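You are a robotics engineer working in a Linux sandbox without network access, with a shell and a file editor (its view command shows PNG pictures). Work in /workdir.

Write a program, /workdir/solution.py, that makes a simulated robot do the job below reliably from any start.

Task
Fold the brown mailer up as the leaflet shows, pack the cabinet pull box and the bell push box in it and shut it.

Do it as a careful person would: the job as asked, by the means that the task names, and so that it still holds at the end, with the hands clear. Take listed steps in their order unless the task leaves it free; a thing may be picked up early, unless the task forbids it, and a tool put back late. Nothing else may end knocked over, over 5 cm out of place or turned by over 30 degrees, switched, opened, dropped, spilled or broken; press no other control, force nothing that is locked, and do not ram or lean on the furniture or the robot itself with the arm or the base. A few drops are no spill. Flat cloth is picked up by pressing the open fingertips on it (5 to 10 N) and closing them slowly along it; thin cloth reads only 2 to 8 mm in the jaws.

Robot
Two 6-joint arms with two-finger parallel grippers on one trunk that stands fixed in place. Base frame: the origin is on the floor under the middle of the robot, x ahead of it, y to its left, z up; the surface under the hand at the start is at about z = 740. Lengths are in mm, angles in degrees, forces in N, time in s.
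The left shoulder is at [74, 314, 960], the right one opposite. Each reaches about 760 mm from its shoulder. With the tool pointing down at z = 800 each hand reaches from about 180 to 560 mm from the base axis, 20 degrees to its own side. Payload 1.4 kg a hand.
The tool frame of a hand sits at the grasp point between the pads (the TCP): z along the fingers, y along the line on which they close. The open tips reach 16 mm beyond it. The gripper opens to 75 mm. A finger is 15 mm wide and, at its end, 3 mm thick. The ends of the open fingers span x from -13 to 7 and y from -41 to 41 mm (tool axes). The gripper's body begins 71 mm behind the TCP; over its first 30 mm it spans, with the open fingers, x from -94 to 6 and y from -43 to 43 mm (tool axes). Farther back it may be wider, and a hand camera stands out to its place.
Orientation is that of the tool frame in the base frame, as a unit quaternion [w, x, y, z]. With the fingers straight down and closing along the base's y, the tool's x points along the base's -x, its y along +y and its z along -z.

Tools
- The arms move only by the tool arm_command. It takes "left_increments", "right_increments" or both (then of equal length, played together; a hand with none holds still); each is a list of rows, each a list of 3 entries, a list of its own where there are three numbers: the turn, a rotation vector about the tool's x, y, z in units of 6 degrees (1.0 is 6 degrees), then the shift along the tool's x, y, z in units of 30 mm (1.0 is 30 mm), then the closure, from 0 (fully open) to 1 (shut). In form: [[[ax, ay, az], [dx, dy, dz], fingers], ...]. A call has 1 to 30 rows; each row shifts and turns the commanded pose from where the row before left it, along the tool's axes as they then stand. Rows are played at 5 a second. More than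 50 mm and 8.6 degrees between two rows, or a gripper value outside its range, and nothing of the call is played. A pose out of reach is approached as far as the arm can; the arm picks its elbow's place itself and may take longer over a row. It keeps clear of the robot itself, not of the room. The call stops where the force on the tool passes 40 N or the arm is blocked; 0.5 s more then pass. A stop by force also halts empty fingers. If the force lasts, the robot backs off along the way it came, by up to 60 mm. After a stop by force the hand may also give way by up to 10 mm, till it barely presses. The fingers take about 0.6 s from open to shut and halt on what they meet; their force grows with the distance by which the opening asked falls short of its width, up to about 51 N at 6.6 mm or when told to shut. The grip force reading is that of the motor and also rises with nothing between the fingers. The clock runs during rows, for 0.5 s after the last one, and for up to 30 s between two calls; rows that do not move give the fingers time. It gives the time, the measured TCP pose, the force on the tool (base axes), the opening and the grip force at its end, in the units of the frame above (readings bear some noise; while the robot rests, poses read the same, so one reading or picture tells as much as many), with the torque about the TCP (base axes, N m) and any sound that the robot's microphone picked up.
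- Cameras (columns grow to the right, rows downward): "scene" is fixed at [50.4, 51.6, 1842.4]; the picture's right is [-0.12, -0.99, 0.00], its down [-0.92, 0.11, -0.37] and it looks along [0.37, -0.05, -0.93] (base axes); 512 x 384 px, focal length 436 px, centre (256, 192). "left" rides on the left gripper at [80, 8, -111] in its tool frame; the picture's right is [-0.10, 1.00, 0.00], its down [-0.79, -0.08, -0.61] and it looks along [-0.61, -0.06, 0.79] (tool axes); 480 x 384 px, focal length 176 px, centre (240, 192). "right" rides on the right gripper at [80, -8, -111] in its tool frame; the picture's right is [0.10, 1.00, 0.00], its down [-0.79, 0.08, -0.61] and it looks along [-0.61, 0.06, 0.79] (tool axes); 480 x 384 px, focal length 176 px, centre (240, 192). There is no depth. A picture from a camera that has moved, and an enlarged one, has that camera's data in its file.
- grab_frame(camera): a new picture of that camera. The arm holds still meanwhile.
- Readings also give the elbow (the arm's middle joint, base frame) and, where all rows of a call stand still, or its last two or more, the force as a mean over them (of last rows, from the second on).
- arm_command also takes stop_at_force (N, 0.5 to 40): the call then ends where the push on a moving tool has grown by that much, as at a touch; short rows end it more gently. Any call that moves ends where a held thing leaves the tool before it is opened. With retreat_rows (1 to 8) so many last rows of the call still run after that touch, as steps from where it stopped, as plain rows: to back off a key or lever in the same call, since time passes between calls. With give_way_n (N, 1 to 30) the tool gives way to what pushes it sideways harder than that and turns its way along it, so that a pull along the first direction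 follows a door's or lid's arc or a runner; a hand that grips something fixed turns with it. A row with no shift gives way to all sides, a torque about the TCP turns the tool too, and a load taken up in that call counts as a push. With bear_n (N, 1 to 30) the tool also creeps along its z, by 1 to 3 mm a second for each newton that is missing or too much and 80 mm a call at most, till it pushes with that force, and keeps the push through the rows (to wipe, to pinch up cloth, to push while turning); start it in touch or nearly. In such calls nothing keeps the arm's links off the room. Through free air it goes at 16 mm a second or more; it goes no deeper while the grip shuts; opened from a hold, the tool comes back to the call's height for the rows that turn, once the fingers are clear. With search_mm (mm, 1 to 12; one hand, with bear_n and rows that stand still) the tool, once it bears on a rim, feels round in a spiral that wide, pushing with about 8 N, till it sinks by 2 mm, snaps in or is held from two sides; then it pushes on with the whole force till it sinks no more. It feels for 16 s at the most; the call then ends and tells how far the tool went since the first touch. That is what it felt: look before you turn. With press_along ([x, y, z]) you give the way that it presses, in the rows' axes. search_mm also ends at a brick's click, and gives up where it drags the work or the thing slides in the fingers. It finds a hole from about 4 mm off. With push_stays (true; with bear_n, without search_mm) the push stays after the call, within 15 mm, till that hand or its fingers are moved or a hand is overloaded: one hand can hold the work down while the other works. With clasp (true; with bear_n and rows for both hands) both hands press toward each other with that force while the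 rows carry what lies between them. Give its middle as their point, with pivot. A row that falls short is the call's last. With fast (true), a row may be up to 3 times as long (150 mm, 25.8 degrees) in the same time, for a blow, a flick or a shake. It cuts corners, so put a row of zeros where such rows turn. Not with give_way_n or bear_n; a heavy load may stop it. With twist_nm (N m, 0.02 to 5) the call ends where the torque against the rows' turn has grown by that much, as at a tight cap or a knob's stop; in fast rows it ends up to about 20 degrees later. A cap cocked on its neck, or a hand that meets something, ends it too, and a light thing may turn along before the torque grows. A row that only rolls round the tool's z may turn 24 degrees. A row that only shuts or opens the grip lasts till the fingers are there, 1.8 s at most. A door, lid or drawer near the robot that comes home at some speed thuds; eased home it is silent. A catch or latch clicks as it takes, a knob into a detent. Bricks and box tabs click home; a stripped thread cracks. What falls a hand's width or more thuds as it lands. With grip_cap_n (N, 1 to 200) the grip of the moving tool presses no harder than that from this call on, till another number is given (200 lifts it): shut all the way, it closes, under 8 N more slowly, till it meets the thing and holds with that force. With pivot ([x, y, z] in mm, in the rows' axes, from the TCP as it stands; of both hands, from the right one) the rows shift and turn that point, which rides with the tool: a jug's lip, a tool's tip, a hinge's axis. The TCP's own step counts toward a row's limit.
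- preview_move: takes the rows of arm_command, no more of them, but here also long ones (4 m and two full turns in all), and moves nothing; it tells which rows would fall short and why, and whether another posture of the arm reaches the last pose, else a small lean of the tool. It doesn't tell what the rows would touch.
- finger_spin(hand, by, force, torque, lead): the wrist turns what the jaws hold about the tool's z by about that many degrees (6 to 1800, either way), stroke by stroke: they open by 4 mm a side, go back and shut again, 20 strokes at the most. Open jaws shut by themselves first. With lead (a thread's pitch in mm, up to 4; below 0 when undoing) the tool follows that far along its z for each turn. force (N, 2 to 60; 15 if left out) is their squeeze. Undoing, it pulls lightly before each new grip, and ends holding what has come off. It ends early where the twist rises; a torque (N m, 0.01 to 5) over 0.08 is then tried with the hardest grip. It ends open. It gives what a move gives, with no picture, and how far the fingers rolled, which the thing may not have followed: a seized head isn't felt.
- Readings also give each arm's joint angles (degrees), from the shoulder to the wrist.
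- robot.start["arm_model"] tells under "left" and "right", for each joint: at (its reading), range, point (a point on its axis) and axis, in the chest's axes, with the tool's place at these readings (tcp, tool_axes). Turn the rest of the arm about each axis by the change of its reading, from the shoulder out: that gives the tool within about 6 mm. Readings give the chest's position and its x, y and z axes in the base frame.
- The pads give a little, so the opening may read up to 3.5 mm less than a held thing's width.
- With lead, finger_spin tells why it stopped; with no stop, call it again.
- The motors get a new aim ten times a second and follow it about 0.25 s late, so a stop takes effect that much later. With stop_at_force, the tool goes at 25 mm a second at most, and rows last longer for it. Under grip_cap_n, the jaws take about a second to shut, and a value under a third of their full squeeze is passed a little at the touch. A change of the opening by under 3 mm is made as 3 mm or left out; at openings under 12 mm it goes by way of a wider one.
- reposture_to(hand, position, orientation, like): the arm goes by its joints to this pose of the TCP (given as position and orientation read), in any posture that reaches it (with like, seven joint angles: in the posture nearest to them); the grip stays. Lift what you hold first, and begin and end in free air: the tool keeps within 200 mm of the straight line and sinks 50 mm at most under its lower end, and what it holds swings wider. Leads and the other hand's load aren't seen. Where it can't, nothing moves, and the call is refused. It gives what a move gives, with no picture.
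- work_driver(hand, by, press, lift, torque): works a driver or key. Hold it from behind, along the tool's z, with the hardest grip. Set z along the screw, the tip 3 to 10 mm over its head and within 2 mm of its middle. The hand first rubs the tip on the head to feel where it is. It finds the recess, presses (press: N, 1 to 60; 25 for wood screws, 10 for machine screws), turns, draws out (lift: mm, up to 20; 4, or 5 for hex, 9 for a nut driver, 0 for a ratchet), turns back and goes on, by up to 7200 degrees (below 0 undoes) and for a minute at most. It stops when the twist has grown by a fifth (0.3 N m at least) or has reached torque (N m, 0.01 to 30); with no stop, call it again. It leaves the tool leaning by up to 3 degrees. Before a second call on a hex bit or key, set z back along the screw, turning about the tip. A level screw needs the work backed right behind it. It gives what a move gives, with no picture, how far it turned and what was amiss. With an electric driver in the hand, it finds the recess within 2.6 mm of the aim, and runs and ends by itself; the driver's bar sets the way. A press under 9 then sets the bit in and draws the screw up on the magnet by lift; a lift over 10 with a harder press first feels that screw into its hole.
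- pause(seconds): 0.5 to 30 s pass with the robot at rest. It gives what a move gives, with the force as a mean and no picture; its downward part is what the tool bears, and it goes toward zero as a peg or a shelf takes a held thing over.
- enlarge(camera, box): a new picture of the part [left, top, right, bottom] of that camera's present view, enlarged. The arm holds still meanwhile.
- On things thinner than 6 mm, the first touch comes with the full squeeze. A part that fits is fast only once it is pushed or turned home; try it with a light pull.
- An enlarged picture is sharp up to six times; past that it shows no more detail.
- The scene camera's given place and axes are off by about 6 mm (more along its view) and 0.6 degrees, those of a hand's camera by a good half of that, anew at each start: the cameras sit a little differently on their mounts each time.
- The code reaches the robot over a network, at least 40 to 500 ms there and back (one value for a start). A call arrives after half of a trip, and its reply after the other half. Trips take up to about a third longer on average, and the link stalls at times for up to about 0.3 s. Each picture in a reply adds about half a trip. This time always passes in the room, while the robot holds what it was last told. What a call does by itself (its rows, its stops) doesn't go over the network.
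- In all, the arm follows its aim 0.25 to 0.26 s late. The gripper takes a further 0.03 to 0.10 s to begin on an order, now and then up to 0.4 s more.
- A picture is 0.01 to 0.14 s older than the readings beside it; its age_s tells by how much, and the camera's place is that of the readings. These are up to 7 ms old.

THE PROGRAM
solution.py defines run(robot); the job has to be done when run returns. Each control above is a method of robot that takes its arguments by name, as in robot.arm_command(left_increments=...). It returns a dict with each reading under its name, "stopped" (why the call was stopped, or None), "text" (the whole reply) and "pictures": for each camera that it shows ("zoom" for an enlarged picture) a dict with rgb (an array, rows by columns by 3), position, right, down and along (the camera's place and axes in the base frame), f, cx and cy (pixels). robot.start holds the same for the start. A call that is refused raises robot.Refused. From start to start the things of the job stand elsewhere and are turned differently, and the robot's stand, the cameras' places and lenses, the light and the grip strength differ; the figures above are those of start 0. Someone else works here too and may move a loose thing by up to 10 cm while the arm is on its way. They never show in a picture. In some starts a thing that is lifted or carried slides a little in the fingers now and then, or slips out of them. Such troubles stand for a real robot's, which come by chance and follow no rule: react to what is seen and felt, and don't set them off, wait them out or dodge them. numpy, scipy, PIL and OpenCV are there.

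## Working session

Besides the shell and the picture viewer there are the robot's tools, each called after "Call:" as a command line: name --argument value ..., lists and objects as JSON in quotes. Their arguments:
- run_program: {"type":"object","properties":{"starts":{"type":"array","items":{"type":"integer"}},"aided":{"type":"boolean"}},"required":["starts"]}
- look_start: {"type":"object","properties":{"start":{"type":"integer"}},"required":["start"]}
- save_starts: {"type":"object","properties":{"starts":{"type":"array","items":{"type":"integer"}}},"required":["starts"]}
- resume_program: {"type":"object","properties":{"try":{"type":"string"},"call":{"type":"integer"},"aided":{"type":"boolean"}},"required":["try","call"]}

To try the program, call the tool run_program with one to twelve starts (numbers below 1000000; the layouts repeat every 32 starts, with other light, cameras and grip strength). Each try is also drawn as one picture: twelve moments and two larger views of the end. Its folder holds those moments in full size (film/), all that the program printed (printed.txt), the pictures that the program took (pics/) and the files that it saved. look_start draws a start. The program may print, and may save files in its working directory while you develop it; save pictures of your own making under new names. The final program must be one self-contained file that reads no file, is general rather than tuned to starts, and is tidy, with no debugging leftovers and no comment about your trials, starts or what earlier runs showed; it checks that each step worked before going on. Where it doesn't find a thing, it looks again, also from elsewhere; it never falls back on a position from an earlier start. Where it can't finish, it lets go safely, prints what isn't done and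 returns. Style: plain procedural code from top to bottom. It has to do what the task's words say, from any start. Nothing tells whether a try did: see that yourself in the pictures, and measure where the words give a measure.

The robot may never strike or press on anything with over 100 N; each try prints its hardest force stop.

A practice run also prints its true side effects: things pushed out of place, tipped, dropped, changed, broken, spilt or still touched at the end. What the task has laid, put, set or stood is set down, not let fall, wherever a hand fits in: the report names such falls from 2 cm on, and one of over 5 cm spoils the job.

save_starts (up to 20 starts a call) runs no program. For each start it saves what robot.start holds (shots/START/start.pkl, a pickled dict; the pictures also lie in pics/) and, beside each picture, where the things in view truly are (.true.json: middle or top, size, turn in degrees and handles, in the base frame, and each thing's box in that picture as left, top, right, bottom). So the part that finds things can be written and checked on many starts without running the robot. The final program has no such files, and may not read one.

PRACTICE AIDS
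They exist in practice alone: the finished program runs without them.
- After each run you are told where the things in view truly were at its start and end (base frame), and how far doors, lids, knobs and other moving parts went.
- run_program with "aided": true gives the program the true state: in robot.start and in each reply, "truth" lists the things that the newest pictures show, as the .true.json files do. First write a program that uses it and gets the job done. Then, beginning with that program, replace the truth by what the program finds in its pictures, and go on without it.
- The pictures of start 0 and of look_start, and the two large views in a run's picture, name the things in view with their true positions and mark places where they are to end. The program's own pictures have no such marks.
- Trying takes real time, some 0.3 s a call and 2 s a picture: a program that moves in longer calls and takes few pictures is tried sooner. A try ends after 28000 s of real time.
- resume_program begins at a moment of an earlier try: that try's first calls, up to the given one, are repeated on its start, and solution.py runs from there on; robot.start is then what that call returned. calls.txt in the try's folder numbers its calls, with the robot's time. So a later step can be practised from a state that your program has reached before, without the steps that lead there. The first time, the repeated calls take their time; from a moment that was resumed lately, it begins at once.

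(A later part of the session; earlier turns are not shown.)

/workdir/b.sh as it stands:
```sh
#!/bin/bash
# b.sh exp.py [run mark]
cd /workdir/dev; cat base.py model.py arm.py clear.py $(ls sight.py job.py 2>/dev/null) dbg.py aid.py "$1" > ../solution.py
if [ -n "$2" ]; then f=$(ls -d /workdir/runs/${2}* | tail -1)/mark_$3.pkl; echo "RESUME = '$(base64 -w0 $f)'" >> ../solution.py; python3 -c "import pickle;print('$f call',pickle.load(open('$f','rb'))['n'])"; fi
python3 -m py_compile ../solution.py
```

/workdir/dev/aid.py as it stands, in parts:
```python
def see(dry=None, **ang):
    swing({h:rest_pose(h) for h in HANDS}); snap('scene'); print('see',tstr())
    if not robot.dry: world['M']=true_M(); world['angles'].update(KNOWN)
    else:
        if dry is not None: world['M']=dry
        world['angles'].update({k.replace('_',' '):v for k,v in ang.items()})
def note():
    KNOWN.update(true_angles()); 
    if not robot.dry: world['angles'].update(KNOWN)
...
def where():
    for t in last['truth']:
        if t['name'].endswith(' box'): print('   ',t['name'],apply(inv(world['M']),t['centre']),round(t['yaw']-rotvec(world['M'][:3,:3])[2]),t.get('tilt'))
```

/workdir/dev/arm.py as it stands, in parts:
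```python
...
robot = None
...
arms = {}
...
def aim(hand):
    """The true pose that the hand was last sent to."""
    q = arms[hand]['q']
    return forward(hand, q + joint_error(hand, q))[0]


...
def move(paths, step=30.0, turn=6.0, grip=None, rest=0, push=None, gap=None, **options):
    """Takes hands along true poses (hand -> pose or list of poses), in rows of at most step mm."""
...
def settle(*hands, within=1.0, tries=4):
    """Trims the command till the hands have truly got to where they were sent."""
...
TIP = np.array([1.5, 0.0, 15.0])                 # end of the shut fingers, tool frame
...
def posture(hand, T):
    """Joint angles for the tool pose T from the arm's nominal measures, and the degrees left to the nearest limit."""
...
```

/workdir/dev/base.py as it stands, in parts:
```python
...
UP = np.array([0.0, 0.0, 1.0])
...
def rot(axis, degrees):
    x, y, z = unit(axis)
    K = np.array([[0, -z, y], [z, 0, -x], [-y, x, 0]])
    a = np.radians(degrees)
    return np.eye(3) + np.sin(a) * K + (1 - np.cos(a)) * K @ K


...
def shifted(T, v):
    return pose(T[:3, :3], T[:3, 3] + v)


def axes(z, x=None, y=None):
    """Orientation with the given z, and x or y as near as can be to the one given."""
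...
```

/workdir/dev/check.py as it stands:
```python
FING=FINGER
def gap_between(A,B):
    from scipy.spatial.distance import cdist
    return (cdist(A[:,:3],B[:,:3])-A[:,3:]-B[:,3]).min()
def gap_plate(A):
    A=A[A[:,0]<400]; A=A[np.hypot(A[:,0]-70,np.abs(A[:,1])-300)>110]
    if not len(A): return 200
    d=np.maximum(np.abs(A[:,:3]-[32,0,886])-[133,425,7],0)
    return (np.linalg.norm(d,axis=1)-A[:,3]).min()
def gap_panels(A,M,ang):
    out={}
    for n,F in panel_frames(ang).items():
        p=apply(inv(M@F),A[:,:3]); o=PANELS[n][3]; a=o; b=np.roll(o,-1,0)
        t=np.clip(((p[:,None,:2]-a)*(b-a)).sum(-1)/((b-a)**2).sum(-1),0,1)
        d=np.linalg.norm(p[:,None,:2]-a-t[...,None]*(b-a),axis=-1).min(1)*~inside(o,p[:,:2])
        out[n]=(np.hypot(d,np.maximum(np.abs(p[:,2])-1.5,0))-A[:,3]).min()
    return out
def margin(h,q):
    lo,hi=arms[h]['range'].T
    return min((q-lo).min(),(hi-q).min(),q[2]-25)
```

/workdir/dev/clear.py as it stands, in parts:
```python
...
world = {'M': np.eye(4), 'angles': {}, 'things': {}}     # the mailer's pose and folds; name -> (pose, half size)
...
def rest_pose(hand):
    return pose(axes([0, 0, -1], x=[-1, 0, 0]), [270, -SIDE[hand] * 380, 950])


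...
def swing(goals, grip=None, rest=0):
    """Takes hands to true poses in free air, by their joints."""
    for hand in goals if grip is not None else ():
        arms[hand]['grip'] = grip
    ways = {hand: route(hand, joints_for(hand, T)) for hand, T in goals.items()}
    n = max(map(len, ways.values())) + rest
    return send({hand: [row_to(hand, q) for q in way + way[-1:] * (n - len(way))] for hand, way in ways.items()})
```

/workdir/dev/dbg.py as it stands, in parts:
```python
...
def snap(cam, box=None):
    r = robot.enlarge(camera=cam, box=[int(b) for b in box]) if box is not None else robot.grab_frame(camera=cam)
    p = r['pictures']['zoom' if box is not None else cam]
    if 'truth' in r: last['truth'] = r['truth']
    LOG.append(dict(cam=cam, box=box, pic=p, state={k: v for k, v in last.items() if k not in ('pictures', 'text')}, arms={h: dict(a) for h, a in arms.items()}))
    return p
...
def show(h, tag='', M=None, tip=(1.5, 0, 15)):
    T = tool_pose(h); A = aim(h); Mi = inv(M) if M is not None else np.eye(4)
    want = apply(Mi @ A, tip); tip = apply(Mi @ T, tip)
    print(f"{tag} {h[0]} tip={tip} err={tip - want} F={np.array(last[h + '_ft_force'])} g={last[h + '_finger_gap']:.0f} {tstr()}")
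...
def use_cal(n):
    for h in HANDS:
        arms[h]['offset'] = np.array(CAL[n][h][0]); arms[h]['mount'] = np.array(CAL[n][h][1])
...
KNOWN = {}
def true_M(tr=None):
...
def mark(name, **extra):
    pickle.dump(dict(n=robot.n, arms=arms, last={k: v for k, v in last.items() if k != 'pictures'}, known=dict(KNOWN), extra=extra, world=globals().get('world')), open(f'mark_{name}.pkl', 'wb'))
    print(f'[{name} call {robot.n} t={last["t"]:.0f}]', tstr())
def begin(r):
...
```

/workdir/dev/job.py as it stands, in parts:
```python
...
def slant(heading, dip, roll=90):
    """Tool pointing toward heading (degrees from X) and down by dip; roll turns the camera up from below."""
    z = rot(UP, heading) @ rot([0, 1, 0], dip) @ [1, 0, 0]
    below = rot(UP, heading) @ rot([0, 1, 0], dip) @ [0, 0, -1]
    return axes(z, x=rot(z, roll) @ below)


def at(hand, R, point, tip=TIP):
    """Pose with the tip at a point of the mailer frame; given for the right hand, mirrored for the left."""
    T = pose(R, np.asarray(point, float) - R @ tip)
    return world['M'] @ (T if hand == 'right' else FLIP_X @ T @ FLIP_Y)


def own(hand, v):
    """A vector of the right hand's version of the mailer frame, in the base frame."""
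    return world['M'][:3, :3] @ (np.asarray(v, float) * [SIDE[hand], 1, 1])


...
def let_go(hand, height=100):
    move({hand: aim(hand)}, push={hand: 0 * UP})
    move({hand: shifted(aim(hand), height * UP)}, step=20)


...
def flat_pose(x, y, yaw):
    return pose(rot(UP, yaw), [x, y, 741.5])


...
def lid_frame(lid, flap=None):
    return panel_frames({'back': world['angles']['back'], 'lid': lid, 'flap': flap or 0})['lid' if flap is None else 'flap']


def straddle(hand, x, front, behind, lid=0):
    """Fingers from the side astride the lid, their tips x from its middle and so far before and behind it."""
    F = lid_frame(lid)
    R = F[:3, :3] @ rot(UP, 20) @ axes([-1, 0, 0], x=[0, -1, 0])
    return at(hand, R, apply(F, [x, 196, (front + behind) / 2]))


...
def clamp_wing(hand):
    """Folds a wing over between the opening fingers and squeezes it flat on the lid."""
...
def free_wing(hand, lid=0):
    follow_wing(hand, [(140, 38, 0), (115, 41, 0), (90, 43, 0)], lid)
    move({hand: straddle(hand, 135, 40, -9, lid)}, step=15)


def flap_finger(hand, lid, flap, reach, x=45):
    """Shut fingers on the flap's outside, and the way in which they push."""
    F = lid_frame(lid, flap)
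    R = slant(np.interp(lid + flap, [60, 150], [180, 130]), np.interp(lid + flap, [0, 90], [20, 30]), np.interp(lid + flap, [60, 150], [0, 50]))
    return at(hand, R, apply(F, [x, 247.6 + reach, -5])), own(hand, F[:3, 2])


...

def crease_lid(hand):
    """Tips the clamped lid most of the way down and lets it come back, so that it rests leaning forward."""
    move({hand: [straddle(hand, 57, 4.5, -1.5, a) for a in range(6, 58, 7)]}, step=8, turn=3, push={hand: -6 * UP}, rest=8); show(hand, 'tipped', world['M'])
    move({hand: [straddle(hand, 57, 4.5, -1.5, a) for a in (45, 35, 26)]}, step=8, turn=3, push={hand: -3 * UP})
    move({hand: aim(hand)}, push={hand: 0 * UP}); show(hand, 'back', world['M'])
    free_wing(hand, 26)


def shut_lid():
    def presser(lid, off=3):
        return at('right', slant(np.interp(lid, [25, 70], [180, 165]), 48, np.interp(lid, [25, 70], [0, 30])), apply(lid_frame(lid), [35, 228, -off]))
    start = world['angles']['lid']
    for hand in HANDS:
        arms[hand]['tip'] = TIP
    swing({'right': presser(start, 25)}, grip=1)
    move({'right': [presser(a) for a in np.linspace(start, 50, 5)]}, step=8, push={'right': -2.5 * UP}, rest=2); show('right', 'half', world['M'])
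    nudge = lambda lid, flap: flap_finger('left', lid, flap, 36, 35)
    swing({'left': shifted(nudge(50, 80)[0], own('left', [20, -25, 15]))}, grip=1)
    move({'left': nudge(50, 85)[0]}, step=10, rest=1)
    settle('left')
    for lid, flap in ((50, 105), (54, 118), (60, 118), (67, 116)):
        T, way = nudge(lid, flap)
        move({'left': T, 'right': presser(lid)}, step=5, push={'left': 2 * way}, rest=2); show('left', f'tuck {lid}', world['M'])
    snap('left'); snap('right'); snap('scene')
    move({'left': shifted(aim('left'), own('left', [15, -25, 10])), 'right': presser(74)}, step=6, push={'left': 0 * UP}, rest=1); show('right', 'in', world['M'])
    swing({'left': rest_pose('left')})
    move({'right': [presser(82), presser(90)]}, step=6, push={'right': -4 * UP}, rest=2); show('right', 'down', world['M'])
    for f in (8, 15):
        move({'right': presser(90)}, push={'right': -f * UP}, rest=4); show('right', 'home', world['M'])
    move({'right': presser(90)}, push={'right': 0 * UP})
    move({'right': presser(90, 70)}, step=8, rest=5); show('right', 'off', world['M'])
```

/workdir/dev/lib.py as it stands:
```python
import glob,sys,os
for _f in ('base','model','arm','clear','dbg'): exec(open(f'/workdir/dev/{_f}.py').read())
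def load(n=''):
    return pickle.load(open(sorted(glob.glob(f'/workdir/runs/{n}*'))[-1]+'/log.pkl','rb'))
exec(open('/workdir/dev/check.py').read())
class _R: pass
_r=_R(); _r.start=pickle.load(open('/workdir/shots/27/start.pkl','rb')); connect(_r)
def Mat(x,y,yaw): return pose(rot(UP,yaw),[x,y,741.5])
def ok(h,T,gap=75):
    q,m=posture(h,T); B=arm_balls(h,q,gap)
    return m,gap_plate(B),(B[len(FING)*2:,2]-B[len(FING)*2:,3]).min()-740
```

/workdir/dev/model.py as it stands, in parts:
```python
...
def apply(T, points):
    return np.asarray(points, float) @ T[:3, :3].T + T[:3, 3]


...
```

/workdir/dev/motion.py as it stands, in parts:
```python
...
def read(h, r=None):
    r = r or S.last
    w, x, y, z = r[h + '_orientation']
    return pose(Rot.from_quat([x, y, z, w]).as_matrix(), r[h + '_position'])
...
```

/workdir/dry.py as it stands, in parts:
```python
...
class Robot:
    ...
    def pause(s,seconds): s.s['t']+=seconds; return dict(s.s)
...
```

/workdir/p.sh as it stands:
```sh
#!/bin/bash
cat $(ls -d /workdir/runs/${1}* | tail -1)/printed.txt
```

View /workdir/pics/s.png

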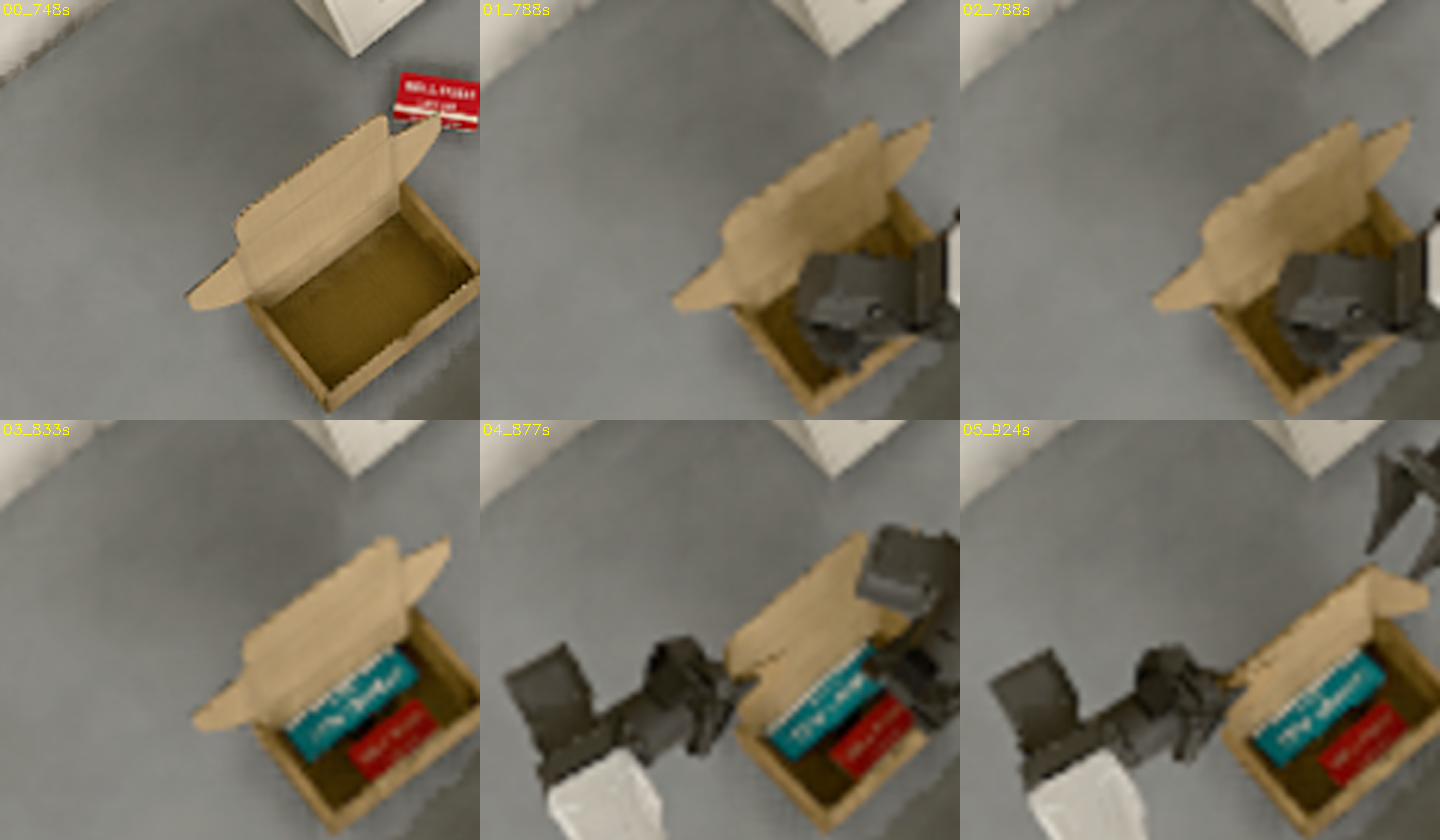

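```bash
cd /workdir && cat > t.py <<'EOF'
exec(open('dev/lib.py').read()); exec(open('dev/job.py').read())
world['angles'].update(back=90,front=89)
def fg(phi,beta,sx,lid=0,h='right'):
    F=lid_frame(lid,phi)
    R=F[:3,:3]@rot(UP,beta)@axes([-1,0,0],x=[0,sx,0])
    return at(h,R,apply(F,[60,247.6+28,0]))
for M in ((440,-10,-90),(440,30,-98)):
  world['M']=Mat(*M)
  for sx in (-1,1):
    for beta in (-20,0,15,30,45,60):
        print(M,sx,beta,[round(posture('right',fg(p,beta,sx))[1]) for p in range(0,171,15)])
world['M']=Mat(440,-10,-90)
for p in (0,45,90,120): print(posture('right',fg(p,15,-1))[0],posture('right',fg(p+40,15,1))[0])
EOF
python3 t.py
```

```text
(440, -10, -90) -1 -20 [-51, -62, -73, -85, -97, -73, -56, -36, -15, 6, 11, 11]
(440, -10, -90) -1 0 [4, 5, 5, 5, 5, 6, 6, 5, -2, -17, -32, -47]
(440, -10, -90) -1 15 [15, 18, 20, 22, 23, 20, 1, -15, -27, -35, -41, -44]
(440, -10, -90) -1 30 [30, 34, 37, 41, 37, 21, -4, -24, -38, -46, -50, -52]
(440, -10, -90) -1 45 [17, 48, 50, 46, 36, 24, -6, -30, -44, -51, -54, -53]
(440, -10, -90) -1 60 [3, 35, 53, 50, 40, 29, -5, -31, -46, -53, -54, -50]
(440, -10, -90) 1 -20 [-48, -53, -54, -55, -71, -95, -75, -55, -37, -20, 14, 18]
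(440, -10, -90) 1 0 [-62, -47, -32, -17, -2, 4, 4, 4, 4, 4, 4, 4]
(440, -10, -90) 1 15 [7, 9, 12, 16, 18, 19, 15, 1, -11, -23, -33, -42]
(440, -10, -90) 1 30 [15, 16, 17, 19, 22, 25, 7, -10, -25, -37, -46, -54]
(440, -10, -90) 1 45 [15, 15, 16, 18, 21, 24, 1, -20, -36, -47, -54, -58]
(440, -10, -90) 1 60 [13, 13, 14, 16, 19, 23, -4, -29, -45, -54, -59, -60]
(440, 30, -98) -1 -20 [-35, -43, -50, -57, -64, -72, -47, -47, -44, -38, -31, -24]
(440, 30, -98) -1 0 [17, 18, 19, 18, 14, 9, 4, 1, -2, -17, -32, -47]
(440, 30, -98) -1 15 [24, 29, 33, 37, 30, 14, -1, -14, -23, -29, -32, -33]
(440, 30, -98) -1 30 [37, 43, 50, 45, 35, 19, -4, -22, -34, -41, -44, -45]
(440, 30, -98) -1 45 [28, 55, 62, 50, 38, 25, -3, -26, -40, -47, -49, -48]
(440, 30, -98) -1 60 [7, 36, 64, 60, 46, 33, 1, -26, -41, -49, -50, -47]
(440, 30, -98) 1 -20 [-36, -38, -40, -42, -47, -50, -75, 3, 8, 13, 18, 23]
(440, 30, -98) 1 0 [-62, -47, -32, -17, -2, 13, 17, 17, 17, 17, 17, 17]
(440, 30, -98) 1 15 [-25, -16, -7, 1, 10, 19, 11, 1, -7, -15, -21, -27]
(440, 30, -98) 1 30 [-8, -4, 1, 7, 13, 20, 4, -11, -24, -33, -41, -47]
(440, 30, -98) 1 45 [-2, 0, 3, 7, 13, 20, -2, -21, -36, -46, -52, -56]
(440, 30, -98) 1 60 [-1, -1, 1, 4, 10, 19, -4, -29, -44, -54, -58, -60]
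[  8.6  33.9  85.4  31.4  17.3 -59.6] [  5.9  37.7 109.4 -20.3  19.3 103.7]
[ 10.6  19.  125.3 -27.3  23.7 -71.1] [  6.   44.5 117.1 -67.9  21.   91.5]
[ 11.7  37.7 139.  -86.7  26.7 -90. ] [   5.9   58.4  109.3 -107.    19.9   78.8]
[  11.2   58.9  128.4 -114.9   25.3 -103.1] [   5.7   67.8   96.5 -127.1   17.8   72.1]
```

```bash
cd /workdir
python3 - <<'EOF'
s=open('dev/job.py').read()
a=s.index("def flap_finger("); b=s.index("def crease_lid"); c=s.index("def shut_lid")
s=s[:a]+'''def slide_back(hand, x, start, end):
    """Drags a packed box away from the front wall with a fingertip on its top."""
    R = rot([1, 0, 0], 15) @ rot([0, 1, 0], 20) @ axes([0, 0, -1], x=[1, 0, 0])
    arms[hand]['tip'] = TIP
    swing({hand: at(hand, R, [x, start - 10, 90])}, grip=1)
    move({hand: at(hand, R, [x, start, 30])}, step=15, rest=1)
    settle(hand)
    move({hand: at(hand, R, [x, start, 21])}, step=4, push={hand: -4 * UP}, rest=1); show(hand, 'on', world['M'])
    move({hand: at(hand, R, [x, end, 21])}, step=4, push={hand: own(hand, [0, 2, -4])}, rest=2); show(hand, 'slid', world['M'])
    move({hand: aim(hand)}, push={hand: 0 * UP})
    move({hand: at(hand, R, [x, end - 25, 100])}, step=15)


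def flap_grip(lid, flap, camera, skew, x=65):
    """The right hand's hold on the tuck flap from the side, its camera toward the flap's edge (1) or crease (-1)."""
    F = lid_frame(lid, flap)
    R = F[:3, :3] @ rot(UP, skew) @ axes([-1, 0, 0], x=[0, camera, 0])
    return at('right', R, apply(F, [x, 247.6 + 25 + 4 * camera, 0]))


def take_flap(lid, flap, *how):
    arms['right']['tip'] = TIP
    swing({'right': flap_grip(lid, flap, *how, 115)}, grip=0.55)
    move({'right': flap_grip(lid, flap, *how, 92)}, step=12, rest=1)
    settle('right')
    move({'right': flap_grip(lid, flap, *how)}, step=8, rest=1)
    settle('right')
    move({'right': aim('right')}, grip=1, rest=4, grip_cap_n=200); show('right', 'pinch', world['M'])


def fold_flap():
    take_flap(0, 0, -1, 5)
    for flap in (30, 60, 92):
        move({'right': [flap_grip(0, a, -1, 5) for a in (flap - 20, flap - 10, flap)]}, step=8, turn=4, rest=1); show('right', f'flap {flap}', world['M'])
    move({'right': aim('right')}, rest=15)
    move({'right': [flap_grip(0, a, -1, 5) for a in (80, 68, 55)]}, step=8, turn=4, rest=1)
    move({'right': aim('right')}, gap=30, rest=2)
    move({'right': flap_grip(0, 55, -1, 5, 120)}, step=15); show('right', 'off', world['M'])


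'''+s[b:c]+'''def hold_side(hand):
    """Holds the mailer down by the top of a side wall."""
    place = lambda z: at(hand, slant(180, 70) @ rot([0, 1, 0], -22), [95, 0, z])
    arms[hand]['tip'] = TIP
    swing({hand: shifted(place(95), own(hand, [20, 0, 0]))}, grip=1)
    move({hand: place(76)}, step=10, rest=1)
    settle(hand)
    move({hand: place(69)}, step=3, rest=1)
    move({hand: place(69)}, push={hand: -12 * UP}, rest=1); show(hand, 'side', world['M'])


def shut_lid():
    lid, flap = world['angles']['lid'], world['angles']['flap']
    hold_side('left')
    take_flap(lid, flap, 1, -3)
    for goal in ((lid + 4, 80), (42, 105), (52, 114), (62, 114), (68, 112), (73, 108)):
        way = np.linspace((lid, flap), goal, 4)[1:]
        move({'right': [flap_grip(*w, 1, -3) for w in way]}, step=6, turn=3, rest=1)
        lid, flap = goal
        if lid == 52:
            settle('right')
        show('right', f'tuck {goal}', world['M'])
    world['angles'].update(lid=lid, flap=flap)
    snap('left'); snap('right'); snap('scene')
    let_go('left', 40)
    press = lambda lid, off=2: at('left', slant(165, 55, 60), apply(lid_frame(lid), [20, 225, -off]))
    swing({'left': press(lid, 25)})
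    move({'left': press(lid)}, step=6, push={'left': -3 * UP}, rest=2); show('left', 'on', world['M'])
    move({'right': flap_grip(lid, 102, 1, -3)}, gap=7, rest=3); show('right', 'loose', world['M'])
    move({'right': flap_grip(lid, 102, 1, -3, 120)}, step=6, rest=1); show('right', 'out', world['M'])
    move({'left': [press(82), press(90)]}, step=5, push={'left': -5 * UP}, rest=2); show('left', 'down', world['M'])
    for f in (10, 18):
        move({'left': press(90)}, push={'left': -f * UP}, rest=6); show('left', 'home', world['M'])
    move({'left': press(90)}, push={'left': 0 * UP})
    move({'left': press(90, 70)}, step=8, rest=5); show('left', 'off', world['M'])
'''
open('dev/job.py','w').write(s)
EOF
cat > dev/e23.py <<'EOF'
def run(r):
    S=begin(r); use_cal(27); note()
    if STAGE<3:
        slide_back('right',15,-28,-6)
        world['M']=flat_pose(440,0,-97); move({'left':straddle('left',57,4.5,-1.5)},step=5,turn=2,push={'left':-3*UP},rest=1); move({'left':aim('left')},push={'left':-10*UP},rest=1)
        if not robot.dry: world['M']=true_M()
        fold_flap(); world['angles']['flap']=50; mark('flap')
    if STAGE<4:
        clamp_wing('right'); move({'right':aim('right')},rest=6); free_wing('right'); world['angles']['right wing']=95; swing({'right':rest_pose('right')}); mark('wings')
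    if STAGE<5:
        crease_lid('left'); world['angles'].update({'lid':26,'left wing':100}); see(); where(); mark('creased')
    shut_lid(); see(); where(); robot.pause(seconds=20); snap('scene'); mark('shut')
STAGE=2
EOF
./b.sh e23.py 045 clamped && python3 dry.py 27 | grep -E '!!|dry|reach|Error'
```

```text
/workdir/runs/045_start27/mark_clamped.pkl call 498
  !! call 16 arms,plate,jl,jr [143. 115.  29.   3.]  [ 11.  41. 135. -85.  23. -95.]
  !! call 17 arms,plate,jl,jr [143. 115.  29.   3.]  [ 11.  41. 135. -85.  23. -95.]
  !! call 28 panels {'r:right wing': 2}
  !! call 29 panels {'r:right wing': 1}
  !! call 30 panels {'r:right wing': 3}
  !! call 31 panels {'r:right wing': 3}
  !! call 48 panels {'l:lid': 2}
  !! call 49 panels {'l:lid': 3, 'l:flap': -2}
  !! call 50 arms,plate,jl,jr [206. 112.  65.   1.]  [  1.  51. 123. -87.   4. 111.]
  !! call 51 arms,plate,jl,jr [183. 112.  65.   2.]  [  4.  48. 121. -85.   9. 106.]
  !! call 58 arms,plate,jl,jr [157.  91.  65.   1.]  [ 12.  48. 140. -87.  19. -12.]
out of reach right [381. -73. 824.] 5 [ 12.  47. 142. -88.  19.  -8.]
out of reach right [380. -73. 821.] 9 [ 12.  48. 142. -88.  19.  -9.]
out of reach right [379. -73. 818.] 12 [ 12.  49. 142. -88.  19.  -9.]
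  !! call 59 arms,plate,jl,jr [161.  87.  65.   1.]  [ 12.  51. 140. -87.  20. -13.]
  !! call 60 arms,plate,jl,jr [156.  87.  68.   1.]  [ 12.  51. 140. -87.  20. -13.]
  !! call 61 arms,plate,jl,jr [160.  87.  62.   1.]  [ 12.  51. 140. -87.  20. -13.]
  !! call 62 arms,plate,jl,jr [97. 87. 48.  1.]  [ 12.  51. 140. -87.  20. -13.]
  !! call 63 arms,plate,jl,jr [86. 87. 55.  1.]  [ 12.  51. 140. -87.  20. -13.]
out of reach right [377. -73. 818.] 9 [ 12.  49. 141. -88.  19.  -3.]
  !! call 64 arms,plate,jl,jr [81. 96. 58.  1.]  [ 12.  51. 138. -87.  18.  -6.]
  !! call 65 arms,plate,jl,jr [91. 89. 58.  2.]  [  2.  45. 143. -78.   8. -17.]
  !! call 69 panels {'l:lid': 1}
dry ok, t= 1058.8
```

```bash
cd /workdir && cat > t.py <<'EOF'
exec(open('dev/lib.py').read()); exec(open('dev/job.py').read())
world['angles'].update(back=90,front=89)
res=[]
for x in (430,450,470):
 for y in (-40,0,40,80):
  for yaw in (-94,-98,-102,-106,-112):
   world['M']=Mat(x,y,yaw)
   L=min(posture('left',T)[1] for T in (at('left', slant(180, 70) @ rot([0, 1, 0], -22), [95, 0, 69]),at('left', slant(165, 55, 60), apply(lid_frame(75), [20, 225, 0]))))
   for b in (0,-4,-8,-12,-16):
    P=[flap_grip(26,48,1,b,115),flap_grip(26,48,1,b)]+[flap_grip(*w,1,b) for w in ((30,80),(42,105),(52,114),(62,114),(73,108))]+[flap_grip(73,102,1,b,120)]
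    m=[round(posture('right',T)[1]) for T in P]
    res.append((min(m),x,y,yaw,b,m,round(L)))
res.sort(key=lambda r:-r[0])
for r in res[:25]: print(r)
print()
for r in [r for r in res if r[1]<460 and r[2]<50][:10]: print(r)
EOF
python3 t.py
```

```text
(7, 470, 80, -94, -4, [7, 9, 16, 20, 21, 15, 9, 11], 55)
(5, 450, 80, -94, -4, [6, 9, 17, 21, 17, 11, 5, 6], 57)
(4, 470, 40, -98, -4, [4, 8, 16, 19, 16, 10, 4, 6], 52)
(3, 470, 80, -98, -4, [8, 9, 21, 21, 16, 11, 5, 3], 51)
(2, 470, 40, -94, -4, [2, 7, 11, 14, 17, 16, 10, 10], 57)
(2, 470, 80, -98, -8, [2, 6, 17, 23, 28, 23, 16, 18], 51)
(2, 470, 80, -102, -8, [2, 7, 22, 28, 24, 18, 12, 10], 47)
(1, 430, 80, -94, -4, [3, 8, 18, 19, 13, 7, 1, 1], 57)
(0, 450, 40, -94, -4, [0, 7, 12, 15, 17, 12, 5, 11], 59)
(0, 450, 40, -98, -4, [1, 6, 16, 18, 13, 6, 0, 2], 56)
(0, 470, 80, -106, -8, [0, 6, 21, 25, 20, 14, 8, 4], 42)
(-1, 450, 80, -98, -4, [4, 9, 18, 18, 13, 7, 1, -1], 54)
(-1, 450, 80, -98, -8, [-1, 6, 18, 24, 26, 19, 12, 13], 54)
(-1, 470, 0, -102, -4, [-1, 5, 15, 18, 13, 6, -1, 3], 42)
(-2, 450, 80, -102, -8, [-2, 5, 22, 26, 21, 15, 8, 6], 50)
(-2, 470, 40, -102, -4, [3, 7, 16, 17, 12, 6, 0, -2], 47)
(-3, 430, 40, -94, -4, [-3, 5, 12, 16, 14, 8, 1, 8], 59)
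(-3, 450, 80, -94, -8, [-3, 4, 13, 19, 24, 25, 18, 19], 57)
(-3, 450, 80, -106, -8, [-3, 3, 18, 22, 17, 11, 4, 0], 46)
(-3, 470, 80, -94, -8, [-3, 3, 13, 18, 22, 25, 22, 18], 55)
(-3, 470, 80, -102, -4, [5, 10, 18, 17, 13, 7, 1, -3], 47)
(-3, 470, 80, -112, -8, [-3, 3, 16, 20, 16, 10, 4, -3], 35)
(-4, 430, 80, -98, -8, [-4, 3, 19, 25, 22, 15, 8, 9], 56)
(-4, 470, 0, -98, -4, [-4, 6, 10, 13, 16, 12, 5, 9], 47)
(-4, 470, 40, -102, -8, [-4, 4, 17, 23, 25, 18, 11, 14], 47)

(0, 450, 40, -94, -4, [0, 7, 12, 15, 17, 12, 5, 11], 59)
(0, 450, 40, -98, -4, [1, 6, 16, 18, 13, 6, 0, 2], 56)
(-3, 430, 40, -94, -4, [-3, 5, 12, 16, 14, 8, 1, 8], 59)
(-5, 430, 40, -98, -4, [-3, 3, 13, 14, 9, 2, -5, -3], 58)
(-5, 450, 0, -102, -4, [-5, 2, 13, 15, 9, 2, -5, -2], 51)
(-7, 450, 40, -102, -4, [-1, 4, 13, 13, 8, 2, -5, -7], 52)
(-7, 450, 40, -102, -8, [-7, 1, 17, 24, 22, 14, 7, 9], 52)
(-7, 450, 40, -106, -8, [-7, 0, 17, 22, 17, 10, 2, 1], 48)
(-8, 450, 0, -98, -4, [-8, 3, 11, 14, 15, 8, 1, 9], 56)
(-10, 430, 0, -102, -4, [-8, -2, 10, 11, 5, -3, -10, -7], 57)
```

```bash
cd /workdir && cat > t.py <<'EOF'
exec(open('dev/lib.py').read()); exec(open('dev/job.py').read())
world['angles'].update(back=90,front=89)
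res=[]
for x in (440,460):
 for y in (0,30,60):
  for yaw in (-94,-98,-102,-106):
   world['M']=Mat(x,y,yaw)
   for b0,b1 in ((0,-12),(4,-12),(4,-16),(8,-16),(8,-12)):
    g=lambda l,f,x=65: flap_grip(l,f,1,np.interp(l+f,[85,180],[b0,b1]),x)
    P=[g(26,48,115),g(26,48)]+[g(*w) for w in ((30,80),(42,105),(52,114),(62,114),(73,108))]+[g(73,102,120)]
    m=[round(posture('right',T)[1]) for T in P]
    res.append((min(m),x,y,yaw,b0,b1,m))
res.sort(key=lambda r:-r[0])
for r in res[:14]: print(r)
print()
for r in [r for r in res if r[1]<460 and r[2]<50][:8]: print(r)
for M in ((440,0,-92),(440,30,-95),(450,30,-100),(450,40,-92)):
  world['M']=Mat(*M)
  for b in (0,5,10): print(M,b,[round(posture('right',flap_grip(0,a,-1,b,x))[1]) for a,x in ((0,115),(0,65),(45,65),(80,65),(92,65),(55,120))],[round(posture('left',straddle('left',x,0,0,l))[1]) for x,l in ((57,0),(57,56),(135,26))])
EOF
python3 t.py
```

```text
(15, 460, 60, -94, 4, -16, [15, 15, 17, 16, 22, 26, 29, 20])
(14, 460, 60, -94, 4, -12, [15, 15, 14, 17, 21, 24, 26, 17])
(11, 440, 30, -94, 4, -16, [11, 12, 12, 13, 19, 24, 26, 17])
(11, 440, 60, -94, 4, -12, [11, 13, 11, 18, 22, 25, 28, 18])
(11, 440, 60, -94, 4, -16, [11, 13, 13, 17, 23, 27, 30, 21])
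(11, 460, 30, -98, 4, -16, [11, 12, 12, 17, 23, 27, 30, 20])
(11, 460, 60, -94, 0, -12, [11, 12, 15, 16, 21, 24, 26, 17])
(11, 460, 60, -94, 8, -16, [16, 16, 11, 16, 22, 26, 29, 20])
(10, 440, 30, -94, 4, -12, [11, 12, 10, 13, 18, 21, 23, 14])
(10, 460, 0, -98, 4, -12, [10, 12, 10, 13, 17, 21, 23, 13])
(10, 460, 0, -98, 4, -16, [10, 12, 12, 13, 19, 23, 26, 17])
(10, 460, 30, -94, 4, -12, [10, 15, 13, 13, 17, 20, 22, 13])
(10, 460, 30, -94, 4, -16, [10, 15, 13, 13, 18, 23, 25, 17])
(10, 460, 30, -98, 4, -12, [11, 12, 10, 17, 22, 25, 27, 18])

(11, 440, 30, -94, 4, -16, [11, 12, 12, 13, 19, 24, 26, 17])
(10, 440, 30, -94, 4, -12, [11, 12, 10, 13, 18, 21, 23, 14])
(8, 440, 0, -98, 4, -16, [9, 8, 9, 13, 19, 24, 27, 17])
(7, 440, 30, -94, 0, -12, [7, 10, 11, 13, 18, 21, 23, 14])
(7, 440, 30, -98, 4, -12, [7, 8, 7, 18, 22, 26, 24, 18])
(7, 440, 30, -98, 4, -16, [7, 8, 9, 18, 23, 28, 31, 21])
(6, 440, 0, -94, 4, -12, [6, 12, 9, 9, 14, 17, 19, 11])
(6, 440, 0, -94, 4, -16, [6, 12, 9, 10, 16, 20, 22, 14])
(440, 0, -92) 0 [0, 7, 8, 8, 8, 0] [20, 22, 18]
(440, 0, -92) 5 [4, 9, 13, 13, 4, 5] [20, 22, 18]
(440, 0, -92) 10 [9, 12, 18, 13, 2, 11] [20, 22, 18]
(440, 30, -95) 0 [7, 14, 16, 9, 7, 8] [18, 22, 4]
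(440, 30, -95) 5 [9, 15, 21, 11, 4, 13] [18, 22, 4]
(440, 30, -95) 10 [12, 18, 26, 11, 1, 19] [18, 22, 4]
(450, 30, -100) 0 [12, 19, 18, 8, 5, 12] [12, 16, -10]
(450, 30, -100) 5 [13, 20, 26, 9, 2, 19] [12, 16, -10]
(450, 30, -100) 10 [16, 22, 32, 9, 0, 25] [12, 16, -10]
(450, 40, -92) 0 [5, 12, 13, 13, 11, 6] [18, 23, 9]
(450, 40, -92) 5 [7, 13, 18, 15, 8, 11] [18, 23, 9]
(450, 40, -92) 10 [11, 16, 24, 15, 5, 17] [18, 23, 9]
```

```bash
cd /workdir && python3 - <<'EOF'
s=open('dev/job.py').read()
s=s.replace('''def flap_grip(lid, flap, camera, skew, x=65):''','''def flap_grip(lid, flap, camera, x=65):''')
s=s.replace('''    F = lid_frame(lid, flap)
    R = F[:3, :3] @ rot(UP, skew)''','''    F = lid_frame(lid, flap)
    skew = np.interp(lid + flap, [85, 180], [4, -14]) if camera > 0 else 5
    R = F[:3, :3] @ rot(UP, skew)''')
s=s.replace(", -1, 5, 120)",", -1, 120)").replace(", -1, 5)",", -1)").replace(", 1, -3, 120)",", 1, 120)").replace(", 1, -3)",", 1)")
s=s.replace("(30, 60, 92)","(30, 60, 87)").replace("(80, 68, 55)","(75, 64, 52)").replace("flap_grip(0, 55,","flap_grip(0, 52,")
open('dev/job.py','w').write(s)
EOF
sed -i 's/flat_pose(440,0,-97)/flat_pose(445,25,-94)/' dev/e23.py; ./b.sh e23.py 045 clamped && python3 dry.py 27 | grep -E '!!|dry|reach|Error'
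```

```text
/workdir/runs/045_start27/mark_clamped.pkl call 498
  !! call 7 panels {'l:flap': 0}
  !! call 9 arms,plate,jl,jr [109. 119.  29.   2.]  [  4.  33. 103. -13.   9. -34.]
  !! call 27 panels {'r:right wing': 2}
  !! call 28 panels {'r:right wing': 1}
  !! call 29 panels {'r:right wing': 3}
  !! call 30 panels {'r:right wing': 3}
  !! call 47 panels {'l:lid': 2}
  !! call 48 panels {'l:lid': 3, 'l:flap': -2}
  !! call 68 panels {'l:lid': 2}
dry ok, t= 1052.3
```

Call:
resume_program --try "045_start27" --call 498 --aided true

```text
start 27: the program ran to its end; ended at 1090 s after 109 calls; force stops 0; side effects: none; picture: runs/047_start27/film.png
truly, at the start (base frame, mm): brown mailer middle [400.0, 18.0, 741.0], turned -85.0 degrees; cabinet pull box middle [483.0, 303.0, 750.0], turned 154.0 degrees; brown mailer inside top [404.0, 18.0, 743.0], turned -85.0 degrees; bell push box middle [556.0, -218.0, 750.0], turned -144.0 degrees; brown mailer left inner wall middle [384.0, 223.0, 741.0], turned to 0.0 degrees (shut 90.0, open 0.0); brown mailer right inner wall middle [417.0, -186.0, 741.0], turned to 0.0 degrees (shut 90.0, open 0.0); brown mailer left wall top middle [387.0, 186.0, 741.0], turned to 0.0 degrees (shut 90.0, open 0.0); brown mailer right wall top middle [414.0, -150.0, 741.0], turned to 0.0 degrees (shut 90.0, open 0.0); leaflet middle [755.0, -404.0, 873.0], turned -91.0 degrees; brown mailer left outer wall middle [390.0, 150.0, 741.0], turned to 0.0 degrees (shut 90.0, open 0.0); brown mailer right front ear middle [317.0, -112.0, 741.0], turned to -0.0 degrees (shut 90.0, open 0.0)
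truly, at the end (base frame, mm): brown mailer middle [461.0, -4.0, 741.0], turned -86.0 degrees; cabinet pull box middle [493.0, 1.0, 753.0], turned 94.0 degrees; brown mailer inside top [465.0, -4.0, 743.0], turned -86.0 degrees; bell push box middle [446.0, -10.0, 753.0], turned -86.0 degrees; brown mailer left wall top middle [455.0, 91.0, 809.0], turned to 85.3 degrees (shut 90.0, open 0.0); brown mailer left front ear middle [421.0, 89.0, 773.0], turned to 89.7 degrees (shut 90.0, open 0.0); brown mailer left lid wing middle [452.0, 77.0, 822.0], turned to 102.8 degrees (shut 90.0, open 0.0); brown mailer right wall top middle [467.0, -99.0, 809.0], turned to 89.0 degrees (shut 90.0, open 0.0); brown mailer right lid wing middle [463.0, -87.0, 821.0], turned to 99.7 degrees (shut 90.0, open 0.0); brown mailer left outer wall middle [455.0, 94.0, 775.0], turned to 89.6 degrees (shut 90.0, open 0.0); brown mailer left inner wall middle [455.0, 87.0, 776.0], turned to 94.1 degrees (shut 90.0, open 0.0); brown mailer right outer wall middle [468.0, -102.0, 775.0], turned to 89.6 degrees (shut 90.0, open 0.0); brown mailer tuck flap middle [392.0, -8.0, 872.0], turned to 38.1 degrees (shut 90.0, open 0.0); brown mailer front wall middle [400.0, -8.0, 775.0], turned to 90.8 degrees (shut 90.0, open 0.0); brown mailer lid middle [471.0, -3.0, 842.0], turned to 55.3 degrees (shut 90.0, open 0.0)
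truly, parts that move: brown mailer left inner wall turns from 90 (shut) to 0 (open) degrees: 0 at the start, 0 to 94.1 on the way, 94.1 at the end; brown mailer right inner wall turns from 90 (shut) to 0 (open) degrees: 0 at the start, 0 to 90.3 on the way, 90.3 at the end; brown mailer left wall top turns from 90 (shut) to 0 (open) degrees: 0 at the start, 0 to 85.3 on the way, 85.3 at the end; brown mailer right wall top turns from 90 (shut) to 0 (open) degrees: 0 at the start, 0 to 89.1 on the way, 89 at the end; brown mailer left outer wall turns from 90 (shut) to 0 (open) degrees: 0 at the start, 0 to 90.3 on the way, 89.6 at the end; brown mailer right front ear turns from 90 (shut) to 0 (open) degrees: -0 at the start, -0 to 89.5 on the way, 89.5 at the end; brown mailer left lid wing turns from 90 (shut) to 0 (open) degrees: 172 at the start, 102.8 to 172 on the way, 102.8 at the end; brown mailer lid turns from 90 (shut) to 0 (open) degrees: -0.4 at the start, -0.4 to 87.6 on the way, 55.3 at the end
41,-90,0 back=91 flap=48 front=90 LFE=90 LI=94 LO=90 LT=85 LW=103 lid=26 RI=90 RT=89 RW=100
tuck (4.4, 80) r tip=[ 64.4  24.2 194.1] err=[-0.6  0.3  5.5] F=[ 0.1 -0.8  2.1] g=0 451,0,741,-90,0 back=91 flap=48 front=90 LFE=90 LI=94 LO=90 LT=85 LW=103 lid=26 RI=90 RT=89 RW=100
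tuck (42, 105) r tip=[ 66.3 -38.1 146.1] err=[ 1.3 -4.2 14.8] F=[ 2.9 -2.2  0.8] g=0 451,0,741,-90,0 flap=48 LFE=90 LI=94 LO=90 LT=85 LW=103 lid=50 RFE=90 RI=90 RO=90 RT=89 RW=100
tuck (52, 114) r tip=[ 63.9 -48.8 113.2] err=[-1.1 -9.5  0.9] F=[-0.3 -1.5  4. ] g=0 452,0,741,-90,0 flap=48 LFE=90 LI=94 LO=90 LT=85 LW=103 lid=68 RFE=90 RI=90 RO=90 RT=89 RW=100
tuck (62, 114) r tip=[ 62.8 -57.1  90.2] err=[ -2.2 -11.4  -3.9] F=[ 1.9 -0.7  0.4] g=0 452,0,741,-90,0 flap=48 LFE=90 LI=94 LO=90 LT=85 LW=103 lid=80 RFE=90 RI=90 RO=90 RT=89 RW=100
tuck (68, 112) r tip=[ 62.9 -59.3  77.2] err=[ -2.1 -10.3  -5.5] F=[-1.7 -0.9  3.8] g=0 452,0,741,-90,0 flap=47 front=90 LFE=90 LI=94 LO=90 LT=85 LW=103 RFE=90 RI=90 RO=90 RT=89 RW=100
tuck (73, 108) r tip=[ 61.1 -59.   75.5] err=[-3.9 -7.   2.6] F=[-1.6 -1.8  6.5] g=0 452,0,741,-89,0 flap=43 front=90 LFE=90 LI=94 LO=90 LT=85 LW=103 RFE=90 RI=90 RO=90 RT=89 RW=100
on l tip=[-27.9 -39.1  82. ] err=[ -7.9  -8.9 -15.2] F=[-1.2  2.2  2. ] g=0 453,0,741,-89,0 flap=43 front=90 LFE=90 LI=94 LO=90 LT=85 LW=103 lid=87 RO=90 RT=89
loose r tip=[ 59.9 -55.2  76.2] err=[-5.1 -0.3  3.2] F=[-4.5  1.3  4.9] g=6 459,1,741,-87,0 flap=42 front=90 LFE=90 LI=94 LO=90 LT=85 LW=103 lid=87 RO=90 RT=89
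out r tip=[118.5 -55.   66.5] err=[-1.5  0.  -6.5] F=[-4.1  2.4  2. ] g=7 459,0,741,-87,0 flap=42 front=90 LFE=90 LI=94 LO=90 LT=85 LW=103 lid=84 RO=90 RT=89
down l tip=[-26.  -40.   72.1] err=[-6.  -4.9  3.1] F=[ 1.1  3.4 14.4] g=0 460,-1,741,-87,0 flap=35 front=90 LFE=90 LI=94 LO=90 LT=85 LW=103 lid=87 RO=90 RT=89
home l tip=[-26.3 -40.7  70.7] err=[-6.3 -5.6  1.7] F=[ 1.9  3.8 18.1] g=0 460,-1,741,-87,0 flap=32 front=91 LFE=90 LI=94 LO=90 LT=85 LW=103 lid=87 RO=90 RT=89
home l tip=[-26.9 -42.8  68.4] err=[-6.9 -7.7 -0.6] F=[ 0.   3.3 23.8] g=0 460,-1,741,-87,0 flap=29 front=91 LFE=90 LI=94 LO=90 LT=85 LW=103 lid=88 RO=90 RT=89
off l tip=[-18.4 -34.9 134.4] err=[ 1.6  0.  -2.5] F=[-0.6  1.2 -3.2] g=0 461,-4,741,-86,0 flap=38 front=91 LFE=90 LI=94 LO=90 LT=85 LW=103 lid=57 RO=90 RT=89
see 461,-4,741,-86,0 flap=38 front=91 LFE=90 LI=94 LO=90 LT=85 LW=103 lid=55 RO=90 RT=89
[shut call 607 t=1069] 461,-4,741,-86,0 flap=38 front=91 LFE=90 LI=94 LO=90 LT=85 LW=103 lid=55 RO=90 RT=89
```

```bash
cd /workdir && ./p.sh | cut -c1-200 | sed 's/ LI=94 LO=90 LT=85//; s/RI=90 RO=90 RT=89//' | grep -v '^wing' | head -24
```

```text
on r tip=[ 16.3 -29.7  23.1] err=[ 1.3 -1.7  2.1] F=[0.6 0.2 8.4] g=0 441,-12,741,-90,0 back=90 front=89 LFE=90 LI=94 LT=85 LW=172 RFE=90 
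slid r tip=[15.9 -7.7 23.7] err=[ 0.9 -1.7  2.7] F=[-7.8 -3.5  6.5] g=0 441,-12,741,-90,0 back=90 front=89 LFE=90 LI=94 LT=85 LW=172 RFE=90 
pinch r tip=[ 63.9  61.7 206.4] err=[-1.1 -0.1 -0.7] F=[-2.9  0.2  0.1] g=2 445,12,742,-92,0 back=90 flap=-1 front=89 LFE=90 LW=172 RI=90 RT=89
flap 30 r tip=[ 63.8  49.5 203.4] err=[-1.2 -1.8 -0.9] F=[ 5.  -0.2 -0.2] g=2 445,12,742,-92,0 back=90 flap=27 LFE=90 LW=172 
flap 60 r tip=[ 64.2  42.4 196.3] err=[-0.8 -1.3 -0.3] F=[-1.2 -2.2  4. ] g=2 445,12,742,-93,0 back=90 flap=58 LFE=90 LW=172 
flap 87 r tip=[ 64.7  39.5 188.5] err=[-0.3 -1.3  1.2] F=[0.2 0.2 5.9] g=2 445,12,742,-93,0 back=90 flap=85 LFE=90 LW=172 
off r tip=[116.5  44.9 193.6] err=[-3.5 -0.4 -5.5] F=[ 1.7  1.8 -3.1] g=30 445,12,742,-92,0 back=90 flap=48 LFE=90 LW=172 
[flap call 530 t=935] 445,12,742,-92,0 back=90 flap=48 LFE=90 LW=172 
clamp r tip=[ 58.8  57.1 140.4] err=[ 1.8 -3.1  5.9] F=[-9.9 -1.9  1.5] g=5 444,13,742,-93,0 back=90 flap=48 LFE=90 LW=172  RW=172
[wings call 550 t=968] 444,13,742,-93,0 back=90 flap=48 front=90 LFE=90 LW=172 RI=90 RT=89 RW=100
tipped l tip=[-53.9  -4.5 105. ] err=[ 3.1 -9.8  0.5] F=[-1.   2.5  7.6] g=6 447,6,741,-92,0 back=91 flap=48 front=90 LFE=90 LW=172 lid=55 RI=90 RT=89 RW=100
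back l tip=[-53.8  27.8 131.8] err=[ 3.2 -2.9  4.8] F=[-2.  -0.9 -2.4] g=6 450,1,742,-90,0 back=91 flap=48 front=90 LFE=90 LW=172 lid=26 RI=90 RT=89 RW=100
see 451,0,741,-90,0 flap=48 front=90 LFE=90 LW=104 RFE=90  RW=100
    cabinet pull box [-3.6 33.3 11.5] 181 0
    bell push box [  4.3 -13.7  11.5] 1 0
[creased call 560 t=990] 451,0,741,-90,0 flap=48 front=90 LFE=90 LW=104 RFE=90  RW=100
side l tip=[-96.1  -3.2  67.4] err=[-1.1 -3.2 -1.6] F=[-0.1 -0.4 15. ] g=0 451,0,741,-90,0 back=91 flap=48 front=90 LFE=90 LW=103 lid=26 RI=90 RT=89 RW=100
pinch r tip=[ 63.8  40.3 210.1] err=[-1.2  0.8  4.6] F=[-1.7 -0.1 -2.5] g=0 451,0,741,-90,0 back=91 flap=48 front=90 LFE=90 LW=103 lid=26 RI=90 RT=89 RW=100
tuck (4.4, 80) r tip=[ 64.4  24.2 194.1] err=[-0.6  0.3  5.5] F=[ 0.1 -0.8  2.1] g=0 451,0,741,-90,0 back=91 flap=48 front=90 LFE=90 LW=103 lid=26 RI=90 RT=89 RW=100
tuck (42, 105) r tip=[ 66.3 -38.1 146.1] err=[ 1.3 -4.2 14.8] F=[ 2.9 -2.2  0.8] g=0 451,0,741,-90,0 flap=48 LFE=90 LW=103 lid=50 RFE=90  RW=100
tuck (52, 114) r tip=[ 63.9 -48.8 113.2] err=[-1.1 -9.5  0.9] F=[-0.3 -1.5  4. ] g=0 452,0,741,-90,0 flap=48 LFE=90 LW=103 lid=68 RFE=90  RW=100
tuck (62, 114) r tip=[ 62.8 -57.1  90.2] err=[ -2.2 -11.4  -3.9] F=[ 1.9 -0.7  0.4] g=0 452,0,741,-90,0 flap=48 LFE=90 LW=103 lid=80 RFE=90  RW=100
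tuck (68, 112) r tip=[ 62.9 -59.3  77.2] err=[ -2.1 -10.3  -5.5] F=[-1.7 -0.9  3.8] g=0 452,0,741,-90,0 flap=47 front=90 LFE=90 LW=103 RFE=90  RW=100
tuck (73, 108) r tip=[ 61.1 -59.   75.5] err=[-3.9 -7.   2.6] F=[-1.6 -1.8  6.5] g=0 452,0,741,-89,0 flap=43 front=90 LFE=90 LW=103 RFE=90  RW=100
```

```bash
cd /workdir
sed -i 's/^STAGE=2/STAGE=5/; s/^    shut_lid(); see/    world["angles"].update(lid=26,flap=48); shut_lid(); see/' dev/e23.py; ./b.sh e23.py 047 creased && python3 dry.py 27 | grep -E '!!|dry|reach|Error'
```

```text
/workdir/runs/047_start27/mark_creased.pkl call 560
  !! call 2 panels {'l:flap': 0}
  !! call 3 panels {'l:lid': 2, 'l:flap': 2}
  !! call 4 panels {'l:lid': 3, 'l:flap': -1}
  !! call 5 arms,plate,jl,jr [208. 105.  64.   2.]  [  1.  45. 118. -57.   4.  89.]
  !! call 10 arms,plate,jl,jr [158. 105.  64.   3.]  [  9.  36. 109.  -3.   9. -24.]
  !! call 24 panels {'l:lid': 3}
dry ok, t= 1073.0
```

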